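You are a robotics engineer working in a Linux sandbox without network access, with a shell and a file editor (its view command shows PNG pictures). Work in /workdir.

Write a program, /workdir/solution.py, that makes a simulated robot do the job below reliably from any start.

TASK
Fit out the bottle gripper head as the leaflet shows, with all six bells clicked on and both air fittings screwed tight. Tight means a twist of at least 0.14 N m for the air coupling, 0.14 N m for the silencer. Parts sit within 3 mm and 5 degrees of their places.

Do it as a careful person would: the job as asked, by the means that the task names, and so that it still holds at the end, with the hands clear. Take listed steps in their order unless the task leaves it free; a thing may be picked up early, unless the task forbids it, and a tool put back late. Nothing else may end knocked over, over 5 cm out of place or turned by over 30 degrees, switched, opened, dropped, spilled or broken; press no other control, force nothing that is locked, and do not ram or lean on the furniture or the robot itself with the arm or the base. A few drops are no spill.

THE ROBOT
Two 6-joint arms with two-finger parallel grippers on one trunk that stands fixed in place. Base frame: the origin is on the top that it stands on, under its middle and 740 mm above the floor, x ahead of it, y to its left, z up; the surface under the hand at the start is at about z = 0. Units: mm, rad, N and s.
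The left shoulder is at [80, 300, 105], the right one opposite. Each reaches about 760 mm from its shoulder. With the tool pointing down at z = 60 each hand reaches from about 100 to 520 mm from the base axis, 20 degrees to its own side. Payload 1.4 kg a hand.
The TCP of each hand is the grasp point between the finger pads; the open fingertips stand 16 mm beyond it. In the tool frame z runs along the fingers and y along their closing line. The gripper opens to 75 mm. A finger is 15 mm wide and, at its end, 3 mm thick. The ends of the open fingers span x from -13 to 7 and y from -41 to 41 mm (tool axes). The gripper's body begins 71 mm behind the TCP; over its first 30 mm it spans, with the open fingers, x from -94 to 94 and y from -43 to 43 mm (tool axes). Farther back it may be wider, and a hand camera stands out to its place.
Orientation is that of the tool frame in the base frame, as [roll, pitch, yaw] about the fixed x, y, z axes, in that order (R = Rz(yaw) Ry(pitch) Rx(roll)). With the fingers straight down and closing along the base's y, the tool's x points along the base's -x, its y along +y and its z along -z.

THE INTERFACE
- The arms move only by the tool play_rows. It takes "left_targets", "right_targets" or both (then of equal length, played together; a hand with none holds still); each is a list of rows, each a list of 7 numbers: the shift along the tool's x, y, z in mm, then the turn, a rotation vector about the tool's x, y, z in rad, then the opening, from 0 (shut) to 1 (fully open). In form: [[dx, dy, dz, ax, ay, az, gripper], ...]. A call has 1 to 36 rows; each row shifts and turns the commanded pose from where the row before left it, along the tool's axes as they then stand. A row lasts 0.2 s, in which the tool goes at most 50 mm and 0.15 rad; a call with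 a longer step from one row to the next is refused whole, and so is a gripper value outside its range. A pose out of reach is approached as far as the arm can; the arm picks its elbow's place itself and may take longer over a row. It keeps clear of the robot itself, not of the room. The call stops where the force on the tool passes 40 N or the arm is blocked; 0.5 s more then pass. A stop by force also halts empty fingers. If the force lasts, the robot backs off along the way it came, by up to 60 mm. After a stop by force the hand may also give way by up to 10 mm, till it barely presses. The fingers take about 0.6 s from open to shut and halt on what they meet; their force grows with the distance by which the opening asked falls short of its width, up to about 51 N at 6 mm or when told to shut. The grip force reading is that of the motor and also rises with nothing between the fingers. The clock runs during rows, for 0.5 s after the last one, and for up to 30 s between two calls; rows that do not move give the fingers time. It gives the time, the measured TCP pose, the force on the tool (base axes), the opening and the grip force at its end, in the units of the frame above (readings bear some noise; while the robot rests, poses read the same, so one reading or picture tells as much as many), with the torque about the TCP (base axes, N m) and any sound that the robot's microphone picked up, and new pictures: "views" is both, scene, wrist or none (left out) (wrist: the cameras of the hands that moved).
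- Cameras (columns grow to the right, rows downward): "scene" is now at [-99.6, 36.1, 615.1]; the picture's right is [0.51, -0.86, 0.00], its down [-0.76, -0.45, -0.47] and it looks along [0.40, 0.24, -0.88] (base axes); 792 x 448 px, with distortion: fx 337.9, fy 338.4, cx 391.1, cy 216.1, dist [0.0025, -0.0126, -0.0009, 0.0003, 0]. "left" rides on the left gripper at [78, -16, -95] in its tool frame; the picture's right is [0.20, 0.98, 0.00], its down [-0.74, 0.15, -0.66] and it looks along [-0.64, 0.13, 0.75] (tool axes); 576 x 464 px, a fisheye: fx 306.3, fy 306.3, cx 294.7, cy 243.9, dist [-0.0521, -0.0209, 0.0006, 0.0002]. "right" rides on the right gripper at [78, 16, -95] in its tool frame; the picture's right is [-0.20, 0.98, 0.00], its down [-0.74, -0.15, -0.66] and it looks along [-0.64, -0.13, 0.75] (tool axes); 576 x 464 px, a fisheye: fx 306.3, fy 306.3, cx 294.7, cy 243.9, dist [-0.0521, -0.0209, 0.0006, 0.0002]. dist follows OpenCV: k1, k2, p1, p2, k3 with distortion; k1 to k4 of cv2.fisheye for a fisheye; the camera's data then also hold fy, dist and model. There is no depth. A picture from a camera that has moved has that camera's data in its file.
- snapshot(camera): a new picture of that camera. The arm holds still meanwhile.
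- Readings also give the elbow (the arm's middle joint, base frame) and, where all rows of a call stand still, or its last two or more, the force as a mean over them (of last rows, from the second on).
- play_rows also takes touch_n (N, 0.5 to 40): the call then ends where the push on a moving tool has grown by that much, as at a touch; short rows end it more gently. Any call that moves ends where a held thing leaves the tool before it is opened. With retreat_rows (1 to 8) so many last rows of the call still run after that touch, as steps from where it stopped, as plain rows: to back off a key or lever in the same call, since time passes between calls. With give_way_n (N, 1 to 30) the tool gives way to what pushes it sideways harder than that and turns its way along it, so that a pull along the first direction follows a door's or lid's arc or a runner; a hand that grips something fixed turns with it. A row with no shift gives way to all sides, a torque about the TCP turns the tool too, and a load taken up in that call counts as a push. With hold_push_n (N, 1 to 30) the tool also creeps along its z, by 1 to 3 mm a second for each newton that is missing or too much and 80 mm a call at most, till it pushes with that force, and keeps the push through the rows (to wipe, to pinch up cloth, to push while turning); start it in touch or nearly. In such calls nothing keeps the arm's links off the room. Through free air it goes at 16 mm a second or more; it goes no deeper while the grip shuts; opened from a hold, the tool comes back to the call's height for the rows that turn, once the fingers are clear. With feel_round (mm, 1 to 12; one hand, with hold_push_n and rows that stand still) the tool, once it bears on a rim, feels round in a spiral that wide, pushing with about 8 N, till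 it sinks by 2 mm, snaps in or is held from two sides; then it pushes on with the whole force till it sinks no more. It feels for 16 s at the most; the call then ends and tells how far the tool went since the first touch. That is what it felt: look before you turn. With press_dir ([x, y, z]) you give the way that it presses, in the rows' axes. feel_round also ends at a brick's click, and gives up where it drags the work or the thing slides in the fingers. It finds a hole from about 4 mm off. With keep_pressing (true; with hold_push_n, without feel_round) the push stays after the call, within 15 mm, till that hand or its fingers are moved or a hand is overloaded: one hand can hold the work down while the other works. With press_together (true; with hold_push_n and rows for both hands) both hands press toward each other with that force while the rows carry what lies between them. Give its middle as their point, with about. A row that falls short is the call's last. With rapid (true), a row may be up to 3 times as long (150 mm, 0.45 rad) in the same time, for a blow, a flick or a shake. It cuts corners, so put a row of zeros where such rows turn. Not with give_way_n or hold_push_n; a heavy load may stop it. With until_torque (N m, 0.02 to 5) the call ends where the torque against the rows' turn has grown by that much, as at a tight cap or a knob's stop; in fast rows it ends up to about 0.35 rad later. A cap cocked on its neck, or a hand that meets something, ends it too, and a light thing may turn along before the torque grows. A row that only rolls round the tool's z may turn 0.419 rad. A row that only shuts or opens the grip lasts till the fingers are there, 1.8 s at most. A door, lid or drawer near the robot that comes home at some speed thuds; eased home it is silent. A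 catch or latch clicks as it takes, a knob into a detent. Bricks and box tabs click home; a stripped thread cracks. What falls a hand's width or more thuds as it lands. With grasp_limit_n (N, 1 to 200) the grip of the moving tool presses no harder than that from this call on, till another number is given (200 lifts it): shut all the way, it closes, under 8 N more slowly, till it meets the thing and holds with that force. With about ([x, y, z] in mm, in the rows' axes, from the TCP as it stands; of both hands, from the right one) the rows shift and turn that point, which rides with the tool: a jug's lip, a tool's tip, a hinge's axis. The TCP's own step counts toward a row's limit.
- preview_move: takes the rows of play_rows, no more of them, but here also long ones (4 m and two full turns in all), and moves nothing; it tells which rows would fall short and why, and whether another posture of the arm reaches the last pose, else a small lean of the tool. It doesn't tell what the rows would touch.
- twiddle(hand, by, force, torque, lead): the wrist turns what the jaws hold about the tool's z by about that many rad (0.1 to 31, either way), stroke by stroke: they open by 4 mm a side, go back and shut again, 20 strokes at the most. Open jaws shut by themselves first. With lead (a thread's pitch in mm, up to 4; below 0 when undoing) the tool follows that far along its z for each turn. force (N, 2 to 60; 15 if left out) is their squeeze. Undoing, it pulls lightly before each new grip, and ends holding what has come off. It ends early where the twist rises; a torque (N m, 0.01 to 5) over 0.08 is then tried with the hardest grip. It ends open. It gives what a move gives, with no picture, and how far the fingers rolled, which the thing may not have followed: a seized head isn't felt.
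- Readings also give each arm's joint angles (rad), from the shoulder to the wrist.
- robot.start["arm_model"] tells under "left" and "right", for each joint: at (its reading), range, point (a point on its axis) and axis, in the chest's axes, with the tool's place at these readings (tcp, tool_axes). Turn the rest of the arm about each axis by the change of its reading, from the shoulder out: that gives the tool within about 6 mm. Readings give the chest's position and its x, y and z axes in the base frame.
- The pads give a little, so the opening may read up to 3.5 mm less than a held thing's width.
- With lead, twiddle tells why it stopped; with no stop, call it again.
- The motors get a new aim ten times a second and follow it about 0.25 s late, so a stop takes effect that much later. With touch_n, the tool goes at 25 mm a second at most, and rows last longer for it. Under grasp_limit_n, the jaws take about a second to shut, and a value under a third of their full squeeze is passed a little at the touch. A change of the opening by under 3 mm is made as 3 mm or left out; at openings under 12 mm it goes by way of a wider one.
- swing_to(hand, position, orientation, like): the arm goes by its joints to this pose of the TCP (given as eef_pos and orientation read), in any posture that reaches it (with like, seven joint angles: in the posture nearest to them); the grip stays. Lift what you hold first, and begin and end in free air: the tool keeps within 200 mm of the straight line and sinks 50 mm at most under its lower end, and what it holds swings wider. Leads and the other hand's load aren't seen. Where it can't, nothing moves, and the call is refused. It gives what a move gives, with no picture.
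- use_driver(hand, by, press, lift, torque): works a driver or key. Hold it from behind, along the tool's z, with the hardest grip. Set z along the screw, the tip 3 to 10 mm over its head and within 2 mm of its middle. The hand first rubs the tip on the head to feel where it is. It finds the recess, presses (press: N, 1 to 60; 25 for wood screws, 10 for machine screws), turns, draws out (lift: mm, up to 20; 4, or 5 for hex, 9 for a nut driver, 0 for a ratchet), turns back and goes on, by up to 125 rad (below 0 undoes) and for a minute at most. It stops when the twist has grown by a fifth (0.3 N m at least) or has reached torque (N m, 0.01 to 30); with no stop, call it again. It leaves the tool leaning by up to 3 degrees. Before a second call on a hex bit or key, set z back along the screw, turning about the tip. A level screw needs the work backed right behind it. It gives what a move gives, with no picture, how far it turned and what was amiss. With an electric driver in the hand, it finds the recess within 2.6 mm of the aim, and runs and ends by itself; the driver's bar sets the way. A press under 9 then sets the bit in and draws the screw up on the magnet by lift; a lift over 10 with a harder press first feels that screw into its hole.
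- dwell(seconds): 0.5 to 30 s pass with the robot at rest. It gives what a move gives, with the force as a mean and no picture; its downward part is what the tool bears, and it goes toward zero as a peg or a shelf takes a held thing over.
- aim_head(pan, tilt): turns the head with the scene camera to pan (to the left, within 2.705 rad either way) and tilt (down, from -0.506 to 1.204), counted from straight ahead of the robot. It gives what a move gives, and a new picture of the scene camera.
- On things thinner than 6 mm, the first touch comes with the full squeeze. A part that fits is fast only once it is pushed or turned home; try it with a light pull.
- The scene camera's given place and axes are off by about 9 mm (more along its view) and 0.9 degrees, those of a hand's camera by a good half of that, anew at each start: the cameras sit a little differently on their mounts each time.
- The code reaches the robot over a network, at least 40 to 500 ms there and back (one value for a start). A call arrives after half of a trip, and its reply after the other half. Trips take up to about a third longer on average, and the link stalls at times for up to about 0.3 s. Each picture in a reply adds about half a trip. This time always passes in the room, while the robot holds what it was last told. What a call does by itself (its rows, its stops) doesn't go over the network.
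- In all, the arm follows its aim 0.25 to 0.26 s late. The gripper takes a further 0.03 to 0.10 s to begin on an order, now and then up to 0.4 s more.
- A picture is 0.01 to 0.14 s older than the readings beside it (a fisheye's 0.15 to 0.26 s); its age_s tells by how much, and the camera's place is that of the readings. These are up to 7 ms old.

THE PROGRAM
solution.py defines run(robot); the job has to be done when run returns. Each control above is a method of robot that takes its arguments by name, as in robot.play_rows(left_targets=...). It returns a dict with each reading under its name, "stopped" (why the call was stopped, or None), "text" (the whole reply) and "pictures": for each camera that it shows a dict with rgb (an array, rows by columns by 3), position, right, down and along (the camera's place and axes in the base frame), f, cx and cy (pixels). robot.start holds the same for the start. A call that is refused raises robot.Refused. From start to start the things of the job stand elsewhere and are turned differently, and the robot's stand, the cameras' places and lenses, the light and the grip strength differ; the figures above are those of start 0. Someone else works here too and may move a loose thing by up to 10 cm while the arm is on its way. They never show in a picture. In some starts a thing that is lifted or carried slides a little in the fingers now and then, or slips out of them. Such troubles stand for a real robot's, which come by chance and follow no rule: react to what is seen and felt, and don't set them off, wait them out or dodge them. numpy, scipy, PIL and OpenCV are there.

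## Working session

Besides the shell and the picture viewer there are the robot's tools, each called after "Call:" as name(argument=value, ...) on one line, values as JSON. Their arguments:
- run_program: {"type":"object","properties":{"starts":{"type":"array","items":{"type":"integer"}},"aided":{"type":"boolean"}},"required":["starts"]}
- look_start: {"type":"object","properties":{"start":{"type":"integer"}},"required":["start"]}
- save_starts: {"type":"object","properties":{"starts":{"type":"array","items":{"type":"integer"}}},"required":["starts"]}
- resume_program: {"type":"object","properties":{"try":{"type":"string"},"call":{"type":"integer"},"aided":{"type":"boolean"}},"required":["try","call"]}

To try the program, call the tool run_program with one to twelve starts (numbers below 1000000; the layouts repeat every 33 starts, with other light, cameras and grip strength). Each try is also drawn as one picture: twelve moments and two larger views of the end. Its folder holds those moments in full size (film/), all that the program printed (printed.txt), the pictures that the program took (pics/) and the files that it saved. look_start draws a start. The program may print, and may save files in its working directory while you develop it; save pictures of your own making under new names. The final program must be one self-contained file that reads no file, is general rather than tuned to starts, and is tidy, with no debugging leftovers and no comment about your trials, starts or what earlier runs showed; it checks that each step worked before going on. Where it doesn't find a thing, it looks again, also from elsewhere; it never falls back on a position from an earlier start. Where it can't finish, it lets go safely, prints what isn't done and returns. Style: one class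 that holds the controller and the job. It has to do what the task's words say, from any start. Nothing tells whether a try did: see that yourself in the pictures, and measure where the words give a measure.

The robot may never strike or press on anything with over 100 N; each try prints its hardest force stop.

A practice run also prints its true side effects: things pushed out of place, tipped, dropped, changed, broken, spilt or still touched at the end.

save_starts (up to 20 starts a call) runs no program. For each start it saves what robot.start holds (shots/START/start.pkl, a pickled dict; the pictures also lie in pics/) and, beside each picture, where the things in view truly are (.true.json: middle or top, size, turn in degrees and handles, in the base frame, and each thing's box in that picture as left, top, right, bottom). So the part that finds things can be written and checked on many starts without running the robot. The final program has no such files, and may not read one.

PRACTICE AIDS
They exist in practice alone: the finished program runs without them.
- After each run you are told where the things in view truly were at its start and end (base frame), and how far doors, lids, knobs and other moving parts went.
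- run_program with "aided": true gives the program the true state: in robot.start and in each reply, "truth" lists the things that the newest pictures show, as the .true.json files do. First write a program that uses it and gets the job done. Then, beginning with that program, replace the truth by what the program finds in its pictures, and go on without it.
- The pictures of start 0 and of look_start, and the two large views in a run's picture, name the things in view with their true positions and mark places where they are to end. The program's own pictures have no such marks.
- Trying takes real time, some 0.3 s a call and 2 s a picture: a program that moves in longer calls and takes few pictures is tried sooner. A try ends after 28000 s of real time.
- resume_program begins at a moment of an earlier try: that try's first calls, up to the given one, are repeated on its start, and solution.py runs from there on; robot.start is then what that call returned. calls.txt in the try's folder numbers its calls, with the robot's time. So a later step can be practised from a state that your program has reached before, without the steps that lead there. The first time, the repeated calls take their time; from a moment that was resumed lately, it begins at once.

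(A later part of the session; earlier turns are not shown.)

```bash
cd /workdir; ls; wc src/*.py; cat src/a_head.py src/b_geom.py
```

```text
build.py
calls.py
cams5.pkl
core.py
crop.py
dev.py
dump.py
e1.py
e2.py
e3.py
ed.py
fake.py
kin.py
lib0.py
mm.py
mont.py
off.py
p1.py
par5.pkl
pics
plates.pkl
q1.py
q2.py
q3.py
q4.py
q5.py
r1.py
r2.py
r3.py
r4.py
runs
s1.py
s2.py
s3.py
s4.py
s5.py
s6.py
selfcol.pkl
sh.sh
shots
solution.py
src
src_bak1
src_bak2
src_bak3
src_bak4
src_bak5
src_bak6
src_bak7
st.py
st2.py
start0
t1.py
t2.py
t3.py
t4.py
t5.py
t6.py
t7.py
t8.py
t9.py
tools.py
u1.py
u10.py
u2.py
u3.py
u4.py
u5.py
u6.py
u7.py
u8.py
u9.py
v
vis0.py
vis1.py
w1.py
w2.py
w3.py
x0.py
x1.py
x10.py
x11.py
x2.py
x3.py
x4.py
x5.py
x6.py
x7.py
x8.py
x9.py
   121   1078   7505 src/a_head.py
   148    839   5645 src/b_geom.py
   447   3295  23390 src/c_vision.py
   202   1308   9136 src/d_room.py
   470   3102  26530 src/e_job.py
   177   1352  11368 src/f_job.py
   407   2357  21416 src/g_job.py
     4      3     40 src/z_run.py
  1976  13334 105030 total
"""Fits out the bottle gripper head: six pins, six sleeves, six bells, the air coupling, the silencer.

The arms' readings are some degrees off, so each arm is first calibrated against the head's plate with
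its own camera. Parts are then found by colour, measured by fitting their outlines, and steered home
by eye. Lengths are in mm, angles in rad; a pose is a 4 x 4 matrix.
"""
from itertools import product
from types import SimpleNamespace as Record

import cv2
import numpy as np
from scipy.spatial.transform import Rotation

# ---------------------------------------------------------------- the robot

SIDE = {"left": 1, "right": -1}
JOINT_LOW = np.array([-2.583, -1.536, 0.035, -1.536, 0.035, -2.059])
JOINT_HIGH = np.array([3.019, 2.059, 3.054, 1.536, 3.107, 2.059])
FULL_OPENING = 75.0
# A finger from its tip up: tool z, tool x of its swept back edge, thickness.
FINGER = np.array([(15.5, -5.2, 2.7), (5, -14, 4.6), (-4, -22, 6.3), (-13, -30, 8), (-30, -45, 15),
                   (-45, -65, 22), (-55, -88, 25), (-70, -90, 25)])
FINGER_FRONT = 6.0
PAD = 8.0  # tool z of the point between the pads that a part is gripped at
LOOKING, CRUISING = 80.0, 160.0  # heights of the tool for a close look at the table, and on its way
LEEWAY = 0.08
YAWS = np.arange(24) * np.pi / 12
LEANS = np.array([-0.62, -0.2, 0.0, 0.17, 0.35, 0.52, 0.68, 0.82])
PARKED = np.array([-2.0, 0.0, 1.2, 1.4, 1.57, 0.0])
TUCKED = np.array([0.0, -0.3, 1.6, 1.4, 1.57, 0.0])
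# Its outline as the hand's camera sees it, from the back edge round the tip: x, y beyond the pad, z.
FINGERTIP = np.array([(-22.17, 0.31, -3.96), (-5.21, 0.1, 14.74), (5.22, 0.25, 15.07), (6.01, 2.74, 15.08),
                      (5.88, 7.79, -12.29), (5.82, 21.51, -45.01)])
# An arm's errors: joint zeros, base shift and tilt, camera shift and tilt, sag of four joints per N m.
ARM_MEAN = np.r_[np.zeros(18), np.radians([0.03, 0.15, 0.2, 0.5])]
ARM_SPREAD = np.r_[np.radians([1.2, 1.2, 1.2, 2.5, 2.5, 2.5]), [12.0, 12.0, 4.0], np.radians([1.0, 1.2, 1.0]),
                   [3.5] * 3, np.radians([0.4] * 3), np.radians([0.06, 0.12, 0.3, 0.4])]

# The feet of the mast and of an arm as posts (x, y, radius, top), and the leaning mast as balls (x, y, z, radius).
MAST_FOOT = np.array([(0, 0, 54, 15), (0, 0, 48, 70), (0, 0, 30, 130)])
ARM_FOOT = np.array([(0, 0, 50, 160)] + [(0, y, 40, 9) for y in (-68, -36, 36, 68)])
MAST = np.linspace((0, 0, 110, 20), (-160, 0, 560, 20), 18)

# ---------------------------------------------------------------- the kit

# The plate is bolted to a bench that stands before a wall; the bench's corners in the plate's frame.
BENCH = np.array([(-375, -650), (475, 650)])
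PLATE_HALF = (74.2, 169.3)
PLATE_TOP = 33.7
RIM_TOP = 57.9
PORT_TOP = 38.6
STUD_TOP = 50.1
SOCKETS = [np.array([x, y, 0.0]) for x in (41.26, -41.26) for y in (82.52, 0.0, -82.52)]
FEET = [(x, y, 20, 18) for x in (86, -86) for y in (117, -117)]
PORTS = {"coupling": np.array([0.0, 146.0, 0.0]), "silencer": np.array([0.0, -146.0, 0.0])}

# An edge is sought in brightness (either way round) or where a colour, or darkness, ends.
BRIGHTNESS, BLUE, RED, YELLOW, GREEN, DARK = range(6)


def solid(colour, tubes=(), rings=(), walls=(), inner=()):
    """A turned body: tubes (r, bore, z0, z1) hide things; rings (r, z) and walls (r0, z0, r1, z1) give
    its outline, and inner rings (r, z) show as brightness edges."""
    return Record(colour=colour, tubes=tubes, rings=rings, walls=walls, inner=inner)


SOCKET = solid(BRIGHTNESS, [(22.5, 20.1, PLATE_TOP, RIM_TOP)], walls=[(22.9, 36, 22.9, 55)],
               inner=[(22.5, RIM_TOP), (20.1, RIM_TOP), (22.9, PLATE_TOP)])
AIR_HOLE = solid(DARK, rings=[(2.75, 34.0)])
STUD = solid(YELLOW, [(4.9, 0, PORT_TOP, STUD_TOP)], [(4.9, STUD_TOP)], [(4.9, 41, 4.9, 48)])
PORT = {kind: solid(colour, [(15.8, 0, 34.0, PORT_TOP)], [(15.8, 34.0), (16.1, PORT_TOP)])
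        for kind, colour in (("coupling", GREEN), ("silencer", DARK))}
# Seen from above, the rim of a pin's flange is too dark to show as blue.
PIN, PIN_FROM_ABOVE = ([solid(BLUE, [(18.85, 0, low, 4.2), (6.37, 0, 4.2, 33.5), (5, 0, 33.5, 35.6)],
                              [(18.85, low), (18.85, 4.2), (6.37, 33.5), (5, 35.6)], [(6.37, 7, 6.37, 32)])]
                       for low in (0.5, 3.6))
SHAPE = {
    "pin": PIN,
    "sleeve": [solid(RED, [(18.83, 15, 1.5, 4), (18, 15, 4, 30), (18.83, 15.9, 30, 32.6), (18, 15.9, 32.6, 33.9)],
                     [(18.83, 1.5), (18.83, 32.6)], [(18, 6, 18, 28)], [(15.9, 33.9)])],
    "bell": [solid(YELLOW, [(26.5, 24.15, 0.3, 49.25)], [(26.6, 0.3), (26.7, 49.25)],
                   [(26.55, 2, 26.55, 47)], [(24.15, 49.8)])],
    "coupling": [solid(GREEN, [(13.35, 0, 0.3, 22)], [(13.35, 0.3), (13.35, 22)], [(13.35, 2, 13.35, 20)]),
                 solid(YELLOW, [(6.9, 0, 22, 27.6), (4.8, 0, 27.6, 34.5), (5.6, 0, 34.5, 37.2), (4.3, 0, 37.2, 43.3)],
                       [(6.9, 22), (6.9, 27.6), (5.6, 34.5), (5.6, 37.2), (4.3, 43.3)],
                       [(6.9, 23, 6.9, 26.7), (4.8, 29, 4.8, 33), (5.6, 35, 5.6, 36.7), (4.3, 38.5, 4.3, 42.3)],
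                       [(4.35, 43.4)])],
    "silencer": [solid(DARK, [(13.35, 0, 0.3, 22)], [(13.35, 0.3), (13.35, 22)], [(13.35, 2, 13.35, 20)]),
                 solid(RED, [(10.9, 0, 22, 23), (9.4, 0, 23, 33), (7.9, 0, 33, 45)], [(11, 22.1), (7.9, 45)],
                       [(10.8, 23, 8, 43.8)], [(7.95, 45.1)])],
}


def grasp(height, width, aside=0.0, shut=0.0, squash=1.0):
    """A grip at some height of a part's axis, or so far aside of it: the width there, the opening that holds
    it, and the share of its width that a soft part then has."""
    return Record(height=height, width=width, aside=aside, shut=shut, squash=squash)


# For each kind of part: radius, height; height and radius of its coloured mark; its grips when standing and when
# lying; the height of its seat, and how far over that it is let go or rests, and comes clear; how far askew it may
# go in; its tilt and height when it lies. A soft sleeve stays round only when it is taken by its wall.
PART = {
    "pin": Record(radius=19, height=36, mark=(10, 13), upright=grasp(28, 12.8), across=grasp(26, 12.8),
                  seat=34.0, rest=0.0, depth=25, askew=0.12, lying=(1.97, 19.0)),
    "sleeve": Record(radius=19, height=34, mark=(17, 20), upright=grasp(32, 5.0, aside=15.8),
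                     across=grasp(17, 37.5, shut=22, squash=0.6),
                     seat=39.0, rest=5.0, depth=32, askew=0.04, lying=(1.571, 19.0)),
    "bell": Record(radius=27, height=50, mark=(25, 29), upright=grasp(36, 53.0), across=grasp(25, 53.0),
                   seat=46.2, rest=3.0, depth=27, askew=0.03, lying=(1.571, 27.0)),
    "coupling": Record(radius=14, height=44, mark=(11, 14), upright=grasp(16, 26.5), across=grasp(13, 26.5),
                       seat=39.8, rest=4.3, depth=10.8, askew=0.02, lying=(1.571, 13.6)),
    "silencer": Record(radius=14, height=48, mark=(34, 11), upright=grasp(16, 26.5), across=grasp(13, 26.5),
                       seat=39.8, rest=4.3, depth=10.8, askew=0.02, lying=(1.571, 13.6)),
}
BELL_GROOVES = 39.5, 4.0  # the height of two grooves near a bell's funnel, and their spacing
TIGHT = 0.25  # N m beyond the free-running twist, well over the 0.14 that is asked
LAYERS = ("pin", "sleeve", "bell")
# The leaflet stands behind the plate: half width, length, lean, and its usual place in the plate's frame.
LEAFLET_HALF, LEAFLET_LENGTH, LEAFLET_LEAN, LEAFLET_PLACE = 212.0, 301.0, 0.54, (243.0, 0.0, 0.0)

# ---------------------------------------------------------------- poses and kinematics


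def pose(position=(0, 0, 0), turn=(0, 0, 0)):
    """Pose(s) from positions and rotation vectors."""
    position, turn = np.broadcast_arrays(np.asarray(position, float), np.asarray(turn, float))
    T = np.zeros(position.shape[:-1] + (4, 4))
    T[..., :3, :3] = Rotation.from_rotvec(np.array(turn)).as_matrix()
    T[..., :3, 3], T[..., 3, 3] = position, 1
    return T


def hinge(axis, angle, position=(0, 0, 0)):
    """Pose(s) turned about the x, y or z axis (0, 1, 2)."""
    i, j = (axis + 1) % 3, (axis + 2) % 3
    T = np.zeros(np.shape(angle) + (4, 4))
    T[..., i, i] = T[..., j, j] = np.cos(angle)
    T[..., j, i], T[..., i, j] = np.sin(angle), -np.sin(angle)
    T[..., axis, axis], T[..., 3, 3], T[..., :3, 3] = 1, 1, position
    return T


def inverse(T):
    return np.linalg.inv(T)


def twist(T):
    """Shift and rotation vector of pose(s)."""
    return np.concatenate([T[..., :3, 3], Rotation.from_matrix(T[..., :3, :3]).as_rotvec()], -1)


def untwist(x):
    return pose(x[..., :3], x[..., 3:])


def carry(T, points):
    return np.asarray(points) @ np.swapaxes(T[..., :3, :3], -1, -2) + (T[:3, 3] if T.ndim == 2 else T[:, None, :3, 3])


def unit(v):
    return v / (np.linalg.norm(v, axis=-1, keepdims=True) + 1e-12)


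def spread(shift, degrees):
    """Covariance of a twist."""
    return np.diag(np.r_[np.broadcast_to(shift, 3), np.radians(np.broadcast_to(degrees, 3))] ** 2)


def seen_from(T, covariance):
    """The covariance of a twist in the frame T, in the frame that T is given in."""
    R = T[:3, :3]
    A = np.block([[R, np.cross(T[:3, 3], R.T).T], [np.zeros((3, 3)), R]])
    return A @ covariance @ A.T


def above(T, height):
    return pose((0, 0, height)) @ T


def righted(T):
    """The pose with its z axis tipped upright the shortest way."""
    axis = unit(np.cross(T[:3, 2], (0, 0, 1)))
    return pose(T[:3, 3], axis * np.arccos(np.clip(T[2, 2], -1, 1))) @ pose(-T[:3, 3]) @ T


def shoulder(hand):
    return np.array([60.0, 300.0 * SIDE[hand], 105.0])


def links(hand, q):
    """Frames of shoulder, elbow, wrist pitch, wrist centre and tool for joint angles (..., 6)."""
    s = SIDE[hand]
    upper = hinge(2, -s * q[..., 0], shoulder(hand)) @ hinge(1, q[..., 1], (20, 0, 0))
    fore = upper @ hinge(1, q[..., 2], (0, 0, 264))
    pitch = fore @ hinge(1, q[..., 3], (-60, 0, 245))
    wrist = pitch @ hinge(0, s * (np.pi / 2 - q[..., 4]), (0, 0, 74))
    return upper, fore, pitch, wrist, wrist @ hinge(2, -s * q[..., 5]) @ hinge(2, 0, (44, 0, 166.3))


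def joints(hand, T):
    """Joint angles for tool pose(s); NaN beyond the arm's length."""
    s = SIDE[hand]
    w = (T @ [-44, 0, -166.3, 1])[..., :3] - shoulder(hand)
    yaw = np.arctan2(w[..., 1], w[..., 0])
    A = hinge(2, -yaw) @ T
    swing = -np.arcsin(np.clip(A[..., 1, 2], -1, 1))
    pitch = np.arctan2(A[..., 0, 2], A[..., 2, 2]) % (2 * np.pi)
    C = hinge(0, -swing) @ hinge(1, -pitch) @ A
    r = np.hypot(w[..., 0], w[..., 1]) - 20 - 74 * np.sin(pitch)
    z = w[..., 2] - 74 * np.cos(pitch)
    fore = np.hypot(245, 60)
    cosine = (r * r + z * z - 264 ** 2 - fore ** 2) / (2 * 264 * fore)
    bend = np.arccos(np.where(abs(cosine) < 1, cosine, np.nan))
    lift = np.arctan2(r, z) - np.arctan2(fore * np.sin(bend), 264 + fore * np.cos(bend))
    elbow = bend + np.arctan2(60, 245)
    return np.stack([-s * yaw, lift, elbow, pitch - lift - elbow, np.pi / 2 - s * swing,
                     -s * np.arctan2(C[..., 1, 0], C[..., 0, 0])], -1)


def slack(q):
    """How far the arm is from being stretched out; 150 mm count as a radian."""
    return np.nan_to_num((515 - 516 * np.cos(np.maximum(q[..., 2] - 0.24, 0) / 2)) / 150, nan=-1.0)


def elbow_room(q):
    """How far the arm is from folding its camera onto its upper arm, counted likewise."""
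    upper, *_, tool = links("left", q)
    camera = (tool @ [80, -16, -130, 1] - upper[..., 3])[..., :3]
    return (np.linalg.norm(np.cross(camera, upper[..., :3, 2]), axis=-1) - 66) / 150


def leeway(q):
    """How far joint angles stay from their limits."""
    return np.fmin(np.minimum(np.minimum(q - JOINT_LOW, JOINT_HIGH - q).min(-1), elbow_room(q)), slack(q))


def sagging(hand, q, errors):
    """True less read joint angles: zero errors and the sag under the arm's own weight."""
    upper, fore, pitch, wrist, tool = links(hand, q)
    at = [T[..., :3, 3] for T in (upper, fore, pitch, wrist)]
    axes = [upper[..., :3, 1]] * 3 + [-SIDE[hand] * wrist[..., :3, 0]]
    centres = [(at[0] + at[1]) / 2, (at[1] + at[2]) / 2, 0.3 * at[2] + 0.7 * at[3], at[3] + 54 * tool[..., :3, 2]]
    weights = [12.7, 9.8, 4.4, 9.8]
    offset = np.zeros(np.shape(q)) + errors[:6]
    for j in range(4):
        lever = sum(w * (c - at[j]) for w, c in zip(weights[j:], centres[j:])) / 1000
        offset[..., j + 1] += errors[18 + j] * (lever[..., 0] * axes[j][..., 1] - lever[..., 1] * axes[j][..., 0])
    return offset


def footing(hand, errors):
    """How the arm's base truly stands."""
    return pose(shoulder(hand) + errors[6:9], errors[9:12]) @ pose(-shoulder(hand))


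def true_tool(hand, q, errors):
    return footing(hand, errors) @ links(hand, q + sagging(hand, q, errors))[-1]


def camera_mount(hand, errors):
    s = SIDE[hand]
    down, along = unit(np.array([-0.7385, 0.1528 * s, -0.6567])), unit(np.array([-0.643, 0.1333 * s, 0.7542]))
    right = unit(np.cross(down, along))
    T = pose(np.array([78, -16 * s, -95]) + errors[12:15], errors[15:18])
    T[:3, :3] = T[:3, :3] @ np.column_stack([right, np.cross(along, right), along])
    return T
```

```bash
cd /workdir; cat src/c_vision.py
```

```text
# ---------------------------------------------------------------- pictures


def develop(picture):
    """A picture with its lens, white-balanced and split into the channels that edges are sought in."""
    rgb = picture["rgb"].astype(np.float32)
    view = Record(focal=np.array([picture["f"], picture.get("fy", picture["f"])]), fields={},
                  centre=np.array([picture["cx"], picture["cy"]]), dist=np.array(picture["dist"], float),
                  fisheye=picture["model"] == "fisheye", pose=pose(picture["position"]))
    u, _, vt = np.linalg.svd(np.column_stack([picture["right"], picture["down"], picture["along"]]))
    view.pose[:3, :3] = u @ vt
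    rows, columns = np.indices(rgb.shape[:2])
    view.lit = np.zeros(rgb.shape[:2], bool)
    view.lit[3:-3, 3:-3] = True
    if view.fisheye:
        view.lit &= np.hypot(columns - view.centre[0], rows - view.centre[1]) < 0.98 * view.focal[0]
    sample = rgb[view.lit][::7]
    sample = sample[(sample.min(1) > 50) & (sample.max(1) < 245)]
    view.rgb = rgb / np.median(sample / sample.mean(1, keepdims=True), 0) * (150 / np.median(sample))
    r, g, b = cv2.split(cv2.GaussianBlur(view.rgb, (0, 0), 0.6))
    grey = (r + g + b) / 3
    view.channels = [grey, b - (r + g) / 2, r - (g + b) / 2, (r + g) / 2 - b, g - (r + b) / 2, -grey]
    view.free = view.lit.copy()
    return view


def project(view, P):
    """Pixels of points in the camera's frame."""
    k = view.dist
    if view.fisheye:
        r = np.hypot(P[..., 0], P[..., 1]) + 1e-9
        t = np.minimum(np.arctan2(r, P[..., 2]), 1.35)
        scale = t * (1 + t ** 2 * (k[0] + t ** 2 * (k[1] + t ** 2 * (k[2] + t ** 2 * k[3])))) / r
        return P[..., :2] * scale[..., None] * view.focal + view.centre
    z = np.maximum(P[..., 2], 1e-3)
    x, y = np.clip(P[..., 0] / z, -1.7, 1.7), np.clip(P[..., 1] / z, -1.2, 1.2)
    r2 = x * x + y * y
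    d = 1 + r2 * (k[0] + r2 * (k[1] + r2 * k[4]))
    return np.stack([x * d + 2 * k[2] * x * y + k[3] * (r2 + 2 * x * x),
                     y * d + k[2] * (r2 + 2 * y * y) + 2 * k[3] * x * y], -1) * view.focal + view.centre


def pixels(view, points):
    """Pixels of points in the base frame."""
    return project(view, carry(inverse(view.pose), points))


def ground(view, uv, z):
    """The points at height z that pixels show; NaN for those above the horizon."""
    K = np.array([[view.focal[0], 0, view.centre[0]], [0, view.focal[1], view.centre[1]], [0, 0, 1]])
    undistort = cv2.fisheye.undistortPoints if view.fisheye else cv2.undistortPoints
    flat = undistort(np.array(uv, float).reshape(-1, 1, 2), K, view.dist).reshape(-1, 2)
    rays = np.column_stack([flat, np.ones(len(flat))]) @ view.pose[:3, :3].T
    eye = view.pose[:3, 3]
    return eye + rays * ((z - eye[2]) / np.where(rays[:, 2] < -0.05, rays[:, 2], np.nan))[:, None]


def lookup(mask, uv):
    """A mask's values at pixels; False outside the picture."""
    i = np.rint(np.nan_to_num(uv, nan=-1)).astype(int)
    inside = (i >= 0).all(-1) & (i < mask.shape[::-1]).all(-1)
    return inside & mask[i[..., 1] * inside, i[..., 0] * inside]


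def cover(mask, uv, border=0):
    """Clears the convex hull of some pixels in a mask."""
    hull = cv2.convexHull(np.rint(uv).astype(np.int32))
    cv2.fillConvexPoly(mask.view(np.uint8), hull, 0)
    if border:
        cv2.polylines(mask.view(np.uint8), [hull], True, 0, 2 * border)


def colour_masks(view):
    hue, saturation, value = cv2.split(cv2.cvtColor(cv2.GaussianBlur(view.rgb, (0, 0), 0.7) / 255, cv2.COLOR_RGB2HSV))
    vivid = view.free & (value * saturation > 0.07)
    return {"pin": vivid & (hue > 205) & (hue < 240) & (saturation > 0.5),
            "sleeve": vivid & ((hue < 17) | (hue > 350)) & (saturation > 0.55),
            "bell": vivid & (hue > 35) & (hue < 60) & (saturation > 0.6),
            "coupling": vivid & (hue > 110) & (hue < 170) & (saturation > 0.4),
            "silencer": vivid & (hue > 18) & (hue < 35) & (saturation > 0.4)}


def blobs(mask, least):
    """Centre and area of a mask's patches."""
    count, _, stats, centres = cv2.connectedComponentsWithStats(mask.astype(np.uint8))
    return [(centres[i], stats[i, 4]) for i in range(1, count) if stats[i, 4] >= least]


# ---------------------------------------------------------------- fitting outlines


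def crossed(points, eye, tubes, beyond=False):
    """Which tubes (x, y, r, bore, z0, z1) lie on each point's line of sight, in front or also beyond."""
    (px, py, pz), (dx, dy, dz) = points.T[..., None], (eye - points).T[..., None]
    dz = np.where(abs(dz) < 1e-6, 1e-6, dz)
    ta, tb = (tubes[:, 4] + 0.15 - pz) / dz, (tubes[:, 5] - 0.15 - pz) / dz
    t0, t1 = np.maximum(np.minimum(ta, tb), -3 if beyond else 0), np.minimum(np.maximum(ta, tb), 1)
    ox, oy = px - tubes[:, 0], py - tubes[:, 1]
    nearest = np.clip(-(ox * dx + oy * dy) / (dx * dx + dy * dy + 1e-9), t0, np.maximum(t0, t1))
    least, first, last = (np.hypot(ox + t * dx, oy + t * dy) for t in (nearest, t0, t1))
    return (t1 > t0) & (least < tubes[:, 2] - 0.15) & (beyond | (np.maximum(first, last) > tubes[:, 3] + 0.15))


def line_edges(a, b, outward, colour, step):
    """Edge points along a line, as rows of: point, tangent, outward direction, colour."""
    a, b = np.array(a, float), np.array(b, float)
    count = int(np.linalg.norm(b - a) / step) + 1
    t = (np.arange(count)[:, None] + 0.5) / count
    return np.column_stack([a + t * (b - a), np.tile([*unit(b - a), *outward, colour], (count, 1))])


def outline(bodies, eye, step=3.0, lines=(), screens=()):
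    """The edge points of upright (solid, place) pairs that show from eye; screens only hide things."""
    rows = [line_edges(a, b, (0, 0, 1), BRIGHTNESS, 2 * step) for a, b in lines]
    for body, place in bodies:
        for colour, rings in ((body.colour, body.rings), (BRIGHTNESS, body.inner)):
            for r, z in rings:
                a = np.linspace(0, 2 * np.pi, max(10, int(2 * np.pi * r / step)), endpoint=False)
                out = np.column_stack([np.cos(a), np.sin(a), 0 * a])
                rows.append(np.column_stack([place + r * out + [0, 0, z], np.cross([0, 0, 1], out), out, 0 * a + colour]))
        e = eye - place
        for r0, z0, r1, z1 in body.walls:
            cosine = (r0 + (r1 - r0) / (z1 - z0) * (e[2] - z0)) / (np.hypot(e[0], e[1]) + 1e-9)
            for sign in (1, -1) if abs(cosine) < 0.9 else ():
                a = np.arctan2(e[1], e[0]) + sign * np.arccos(cosine)
                out = np.array([np.cos(a), np.sin(a), 0])
                rows.append(line_edges(place + r0 * out + [0, 0, z0], place + r1 * out + [0, 0, z1], out, body.colour, step))
    tubes = np.array([(p[0], p[1], r, bore, z0 + p[2], z1 + p[2], body.colour)
                      for body, p in [*bodies, *screens] for r, bore, z0, z1 in body.tubes])
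    edges = np.vstack(rows)
    edges = edges[~crossed(edges[:, :3], eye, tubes).any(1)]
    same = (tubes[:, 6] == edges[:, 9:]) & (edges[:, 9:] != BRIGHTNESS)
    return edges[~(crossed(edges[:, :3], eye, tubes, True) & same).any(1)]


def part_model(kind, squash=1.0, screens=()):
    """A part's edge points as a function of the eye's place; a soft one may be squashed along its y."""
    scale = np.array([1, squash, 1])

    def model(eye):
        shape = PIN_FROM_ABOVE if kind == "pin" and unit(eye)[2] > 0.3 else SHAPE[kind]
        edges = outline([(body, np.zeros(3)) for body in shape], eye / scale, 2.0, screens=screens)
        return edges * [*scale, *scale, 1, 1, 1, 1]

    return model


def finger_model(width):
    """The outline of the fingertips, in the tool's frame."""
    rows = []
    for s in (1, -1):
        back, heel, tip, corner, knee, root = (FINGERTIP + [0, width / 2, 0]) * [1, s, 1]
        rows += [line_edges(a, b, outward, DARK, step) for a, b, outward, step in (
            (back, heel, (0, -s, 0.3), 1.6), (heel, tip, (0, -s, 0.3), 1.3), (tip, corner, (0, 0, 1), 0.45),
            (corner, knee, (0, s, 0), 1.4), (knee, root, (0, s, 0), 3.0))]
    return lambda eye: np.vstack(rows)


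def imaged(view, model, T):
    """A model's edge points at pose T in the camera: pixels, normals, colours, pixels per twist."""
    edges = model(inverse(T)[:3, 3])
    P = carry(T, edges[:, :3])
    uv = project(view, P)
    shown = lookup(view.free, uv) & (P[:, 2] > 10)
    edges, P, uv = edges[shown], P[shown], uv[shown]
    D = np.stack([project(view, P + 0.01 * axis) - uv for axis in T[:3, :3].T], -1) / 0.01
    tangent = np.einsum("nij,nj->ni", D, edges[:, 3:6])
    normal = unit(tangent[:, ::-1] * [1, -1])
    normal[np.einsum("ni,nij,nj->n", normal, D, edges[:, 6:9]) < 0] *= -1
    return uv, normal, edges[:, 9].astype(int), np.concatenate([D, np.cross(edges[:, None, :3], D)], -1)


def nearest_edges(view, uv, normal, colour, reach):
    """Distance along each normal to the likeliest edge within reach, and that edge's strength."""
    steps = np.arange(-reach - 1, reach + 1.01, 0.5)
    grid = (uv[:, None] + normal[:, None] * steps[:, None]).astype(np.float32)
    profile = np.zeros(grid.shape[:2], np.float32)
    for c in np.unique(colour):
        profile[colour == c] = cv2.remap(view.channels[c], grid[colour == c], None, cv2.INTER_CUBIC,
                                         borderMode=cv2.BORDER_REPLICATE)
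    fall = profile[:, :-2] - profile[:, 2:]
    fall[colour == BRIGHTNESS] = abs(fall[colour == BRIGHTNESS])
    a, b, c, steps = fall[:, :-2], fall[:, 1:-1], fall[:, 2:], steps[2:-2]
    merit = ((b >= a) & (b > c) & (b > 2.5)) * np.sqrt(abs(b)) * np.exp(-0.7 * (steps / reach) ** 2)
    best = np.arange(len(uv)), merit.argmax(1)
    a, b, c = a[best], b[best], c[best]
    found = merit[best] > 0
    return (steps[best[1]] + 0.25 * (a - c) / np.minimum(a - 2 * b + c, -1e-6)) * found, b * found


def refine(view, model, guess, covariance, start=None, reaches=(4, 2.5, 1.5, 1.5)):
    """Pulls a model's pose in the camera onto the edges nearby, held back by the guess's covariance."""
    T, stiffness = guess if start is None else start, inverse(covariance)
    for reach in reaches:
        uv, normal, colour, J = imaged(view, model, T)
        if len(uv) < 12:
            return None
        gap, strength = nearest_edges(view, uv, normal, colour, reach)
        J = np.einsum("ni,nij->nj", normal, J)
        back, x = twist(inverse(T) @ guess), np.zeros(6)
        for share in (1, 0.6, 0.4, 0.3):
            weight = np.minimum(strength / 12, 1) / (1 + ((gap - J @ x) / max(0.5, reach * share)) ** 2) ** 2
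            information = J.T @ (J * weight[:, None])
            x = np.linalg.solve(information + stiffness, J.T @ (weight * gap) + stiffness @ back)
        T = T @ untwist(x)
    hits = (strength > 4) & (abs(gap - J @ x) < 0.8)
    off = twist(inverse(guess) @ T)
    return Record(pose=T, information=information, pull=stiffness @ off, surprise=np.sqrt(off @ stiffness @ off),
                  score=hits.mean(), count=len(uv), uv=uv, hits=hits)


def edge_field(view, colour, blur):
    """Blurred edge directions of a channel as complex numbers; doubled in angle for brightness."""
    if (colour, blur) not in view.fields:
        gx, gy = (cv2.Sobel(view.channels[colour], -1, *order) / -8 for order in ((1, 0), (0, 1)))
        size = np.hypot(gx, gy) + 1e-6
        field = ((gx + 1j * gy) / size) ** (2 if colour == BRIGHTNESS else 1) * size ** 2 / (size ** 2 + 25) * view.lit
        view.fields[colour, blur] = (cv2.GaussianBlur(field.real, (0, 0), blur)
                                     + 1j * cv2.GaussianBlur(field.imag, (0, 0), blur)) * np.hypot(1, blur / 1.5)
    return view.fields[colour, blur]


def agreement(view, uv, normal, colour, blur):
    """How well sets of edge points (sets, points, 2) lie on edges that run their way."""
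    rows, columns = view.lit.shape
    index = np.clip(uv[..., 1] + 0.5, 0, rows - 1).astype(int) * columns + np.clip(uv[..., 0] + 0.5, 0, columns - 1).astype(int)
    total = np.zeros(len(uv))
    for c in np.unique(colour):
        own = colour == c
        turn = (normal[own] @ [1, -1j]) ** (2 if c == BRIGHTNESS else 1)
        total += (edge_field(view, c, blur).ravel()[index[:, own]] @ turn.astype(np.complex64)).real
    return total / len(colour)


def locate(view, model, guess, covariance):
    """Finds a model's pose in the camera anywhere within the guess's covariance."""
    uv, normal, colour, J = imaged(view, model, guess)
    if len(uv) < 12:
        return None
    random = np.random.default_rng(0)
    few = random.permutation(len(uv))[:260]
    uv, normal, colour = uv[few], normal[few], colour[few]
    root = np.linalg.cholesky(covariance)
    _, sizes, axes = np.linalg.svd((J[few] @ root).reshape(-1, 6) / np.sqrt(len(few)), full_matrices=False)
    basis = root @ axes.T
    shifts = (J[few] @ basis).reshape(-1, 6).T.astype(np.float32)
    tries = random.normal(size=(int(np.clip(np.prod(1 + sizes / 1.2) * 30, 200, 16000)), 6)) * np.where(sizes > 1.5, 1.3, 0.3)
    for blur, keep in ((3.5, 40), (2.5, 30), (1.5, 20), (1.0, 12)):
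        merit = np.concatenate([agreement(view, uv + (batch @ shifts).reshape(len(batch), -1, 2), normal, colour, blur)
                                for batch in np.array_split(tries, len(tries) // 2000 + 1)])
        merit -= 0.003 * (tries ** 2).sum(1)
        leaders = []
        for x in tries[np.argsort(-merit)[:600]]:
            if len(leaders) < keep and (not leaders or np.linalg.norm((leaders - x) * sizes, axis=1).min() > blur):
                leaders.append(x)
        jitter = random.normal(size=(60, 1, 6)) * np.minimum(0.45 * blur / (sizes + 1e-6), 0.6)
        tries = np.vstack([leaders, (leaders + jitter).reshape(-1, 6)])
    fits = [refine(view, model, guess, covariance, guess @ untwist(basis @ x)) for x in leaders[:3 if sizes[0] > 4 else 1]]
    return max(filter(None, fits), key=lambda fit: fit.score - 0.002 * fit.surprise ** 2, default=None)


def plate_model(stages=(0,) * 6, fitted=(), step=3.5):
    """The plate's edges when each socket holds so many of pin, sleeve and bell."""
    bodies, screens = [], []
    for place, stage in zip(SOCKETS, stages):
        parts = [(SHAPE[kind][0], place + [0, 0, PART[kind].seat]) for kind in LAYERS[:stage]]
        bodies += [(SOCKET, place)] + [(AIR_HOLE, place + [0, -11, 0])] * (stage == 0) + parts[2:]
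        screens += parts[:2]
    for kind, place in PORTS.items():
        bodies += [(PORT[kind], place)] + [(STUD, place)] * (kind not in fitted)
        screens += [(body, place + [0, 0, PORT_TOP]) for body in SHAPE[kind] if kind in fitted]
    corners = [(a * PLATE_HALF[0], b * PLATE_HALF[1], PLATE_TOP) for a, b in ((1, 1), (1, -1), (-1, -1), (-1, 1))]
    return lambda eye: outline(bodies, eye, step, list(zip(corners, corners[1:] + corners[:1])), screens)


def find_plate(view):
    """The plate in a scene picture: tries every turn about each green patch."""
    model, to_camera, trials = plate_model(), inverse(view.pose), []
    nudges = np.array([(u, v) for u in range(-4, 5, 2) for v in range(-4, 5, 2)])[:, None]
    for centre, _ in blobs(colour_masks(view)["coupling"], 25):
        port = ground(view, centre, PORT_TOP)[0] * [1, 1, 0]
        if not np.linalg.norm(port) < 800:
            continue
        for yaw in np.radians(np.arange(-90, 91, 2.0)):
            T = to_camera @ hinge(2, yaw, port) @ pose(-PORTS["coupling"])
            uv, normal, colour, _ = imaged(view, model, T)
            if len(uv) > 300:
                trials.append((agreement(view, uv + nudges, normal, colour, 1.5).max(), T))
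    trials.sort(key=lambda trial: -trial[0])
    fits = [locate(view, model, T, spread([7, 7, 7], [0.7, 0.7, 1.5])) for _, T in trials[:3]]
    return max(filter(None, fits), key=lambda fit: fit.score, default=None)


def leaflet_corners():
    return carry(hinge(1, LEAFLET_LEAN), [(0, y * LEAFLET_HALF, z * LEAFLET_LENGTH) for y, z in ((1, 1), (-1, 1), (-1, 0), (1, 0))])


def find_leaflet(view, plate):
    corners = leaflet_corners()
    edges = np.vstack([line_edges(corners[k], corners[k - 1], (0, 0, 1), BRIGHTNESS, 5) for k in range(4)])
    return locate(view, lambda eye: edges, inverse(view.pose) @ plate @ pose(LEAFLET_PLACE), spread([25, 45, 1.5], [0.3, 1, 5]))


# ---------------------------------------------------------------- loose parts


def hoops(kind, inset=0.0):
    """For each tube of a part, the points round its two ends."""
    a = np.arange(12) * np.pi / 6
    return [np.vstack([np.column_stack([(r - inset) * np.cos(a), (r - inset) * np.sin(a), 0 * a + z]) for z in (z0, z1)])
            for body in SHAPE[kind] for r, _, z0, z1 in body.tubes]


def cover_part(mask, view, kind, T, border=2):
    for points in hoops(kind):
        cover(mask, pixels(view, carry(T, points)), border)


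def cover_gripper(view, tool, width):
    """Takes the fingers and their housing out of a hand camera's picture."""
    for s in (1, -1):
        slices = [[(x, s * (width / 2 + y), z) for x, y in ((back, 0), (FINGER_FRONT, 0), (FINGER_FRONT, thickness))]
                  for z, back, thickness in FINGER]
        for lower, upper in zip(slices, slices[1:]):
            cover(view.free, pixels(view, carry(tool, lower + upper)), 2)
    housing = [(x, y, z) for x in (-94, 12) for y in (-48, 48) for z in (-58, -100)]
    cover(view.free, pixels(view, carry(tool, housing)), 2)


def cover_balls(view, balls):
    a = np.arange(12)[:, None] * np.pi / 6
    for centre, r in zip(carry(inverse(view.pose), balls[:, :3]), balls[:, 3]):
        if centre[2] > r:
            across = np.linalg.svd(centre[None])[2][1:]
            cover(view.free, project(view, centre + r * (np.cos(a) * across[0] + np.sin(a) * across[1])))


def tilt(T):
    return np.arccos(np.clip(T[..., 2, 2], -1, 1))


def misfit(T):
    """How much of the allowed 3 mm and 5 degrees a pose, counted from its seat, uses up."""
    return max(np.linalg.norm(T[:3, 3]) / 3, tilt(T) / np.radians(5))


def at_rest(kind, T):
    """The pose that a part settles in on the table: standing, lying, or a bell also on its head."""
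    on_head = kind == "bell" and tilt(T) > 2.4
    on_foot = tilt(T) < (1.0 if kind == "pin" else 0.7)
    lean, height = (0, 0) if on_foot else (np.pi, PART[kind].height) if on_head else PART[kind].lying
    return hinge(2, np.arctan2(T[1, 2], T[0, 2]), T[:3, 3] * [1, 1, 0]) @ hinge(1, lean, (0, 0, height))


def whereabouts(kind, T, slack):
    """Covariance of a part's pose that is known to so many mm; one that rests on the table stays flat on it."""
    rest = at_rest(kind, T)
    if abs(T[2, 3] - rest[2, 3]) > 7 or abs(tilt(T) - tilt(rest)) > 0.08:
        return seen_from(pose((0, 0, PART[kind].mark[0])), spread(slack, [1.5 * slack, 1.5 * slack, 1]))
    return seen_from(inverse(T) @ pose(T[:3, 3]), spread([slack, slack, 1.5], [0.5, 0.5, 10]))


def blocked(room, points, eye):
    """Which points the plate or a post hides from the eye."""
    tubes = np.insert(room.posts, [3, 3], 0, 1)
    start, end = carry(inverse(room.plate), points), carry(inverse(room.plate), eye)
    corners = np.array([(-PLATE_HALF[0], -PLATE_HALF[1], 0), (*PLATE_HALF, PLATE_TOP)])[:, None]
    t = (corners - start) / (end - start + 1e-9)
    return crossed(points, eye, tubes).any(1) | (np.maximum(t.min(0).max(1), 0) < np.minimum(t.max(0).min(1), 1))


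def fit_part(view, kind, T, covariance, room=None, share=0.4, **looks):
    """A part's fit with its pose in the base frame, or None where less than this share of its outline shows."""
    whole = part_model(kind, **looks)

    def model(eye):
        edges = whole(eye)
        return edges[~blocked(room, carry(T, edges[:, :3]), view.pose[:3, 3])] if room else edges

    fit = locate(view, model, inverse(view.pose) @ T, covariance)
    if fit is None or fit.count < share * len(whole(inverse(fit.pose)[:3, 3])):
        return None
    fit.pose = view.pose @ fit.pose
    return fit


def over_patch(view, kind, centre, T):
    """A pose shifted on its level till the part's coloured mark shows at a pixel."""
    mark = carry(T, (0, 0, PART[kind].mark[0]))
    return pose(ground(view, centre, mark[2])[0] - mark) @ T


def best_fit(view, kind, guesses, count, slack, room):
    """The best fit of a part, starting from those few of many poses that agree most with the picture."""
    model, to_camera, trials = part_model(kind), inverse(view.pose), []
    nudges = np.array([(u, v) for u in range(-6, 7, 2) for v in range(-6, 7, 2)])[:, None]
    for T in guesses:
        uv, normal, colour, _ = imaged(view, model, to_camera @ T)
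        if len(uv) > 20:
            trials.append((agreement(view, uv + nudges, normal, colour, 2.5).max(), T))
    trials.sort(key=lambda trial: -trial[0])
    fits = [fit_part(view, kind, T, whereabouts(kind, T, slack), room) for _, T in trials[:count]]
    return max(filter(None, fits), key=lambda fit: fit.score, default=None)


def identify(view, kind, centre, slack, room):
    """The best fit of a part on the table to a coloured patch: standing, or else lying."""
    upright = best_fit(view, kind, [over_patch(view, kind, centre, np.eye(4))], 1, slack, room)
    if upright and upright.score > 0.8 and kind in LAYERS:
        return upright
    lean, height = PART[kind].lying
    guesses = hinge(2, np.arange(16) * np.pi / 8) @ hinge(1, lean, (0, 0, height))
    lying = best_fit(view, kind, [over_patch(view, kind, centre, T) for T in guesses], 3, slack, room)
    if lying and kind in LAYERS:
        lying.score -= 0.12
    return max(filter(None, [upright, lying]), key=lambda fit: fit.score, default=None)


def tumbled(view, kind, centre, room):
    """The best fit of a part at any tilt and height to a coloured patch; a tube's outline is the same end over end."""
    turns = [hinge(2, yaw) @ hinge(1, lean) for lean in np.arange(4 if kind in ("sleeve", "bell") else 7) * np.pi / 6
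             for yaw in np.linspace(0, 2 * np.pi, int(11.5 * np.sin(lean)) + 1, endpoint=False)]
    guesses = [above(turn @ pose((0, 0, -PART[kind].mark[0])), height) for turn in turns for height in (28, 52, 76, 100)]
    return best_fit(view, kind, [over_patch(view, kind, centre, T) for T in guesses], 8, 8, room)


def right_way_up(view, kind, T):
    """A part's pose, turned end over end if it is a bell whose grooves show at the wrong end."""
    eye, (level, spacing), height = inverse(T) @ view.pose[:, 3], BELL_GROOVES, PART[kind].height
    if kind != "bell" or np.hypot(eye[0], eye[1]) < 50:
        return T
    a, z = np.arctan2(eye[1], eye[0]) + np.linspace(-0.8, 0.8, 40), np.linspace(-5.5, 5.5, 45)
    window, ripples = (1 - (z / 5.5) ** 2) ** 2, []
    for band in level, height - level:
        side = np.stack(np.broadcast_arrays(26.6 * np.cos(a), 26.6 * np.sin(a), band + z[:, None]), -1)
        shade = cv2.remap(view.rgb, pixels(view, carry(T, side)).astype(np.float32), None, cv2.INTER_CUBIC)
        shade = cv2.blur(np.log(shade[..., :2].sum(-1).clip(1)), (7, 1))
        shade = shade - np.vander(z, 3) @ np.polyfit(z, shade, 2, w=np.sqrt(window))
        ripples.append(np.median(abs(window * np.exp(2j * np.pi * z / spacing) @ shade)) / window.sum())
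    say('  grooves', np.array(ripples) * 1000)  #dev
    return T @ hinge(0, np.pi, (0, 0, height)) if ripples[1] > max(3 * ripples[0], 0.003) else T


def middle(thing):
    return carry(thing.pose, (0, 0, PART[thing.kind].height / 2))
```

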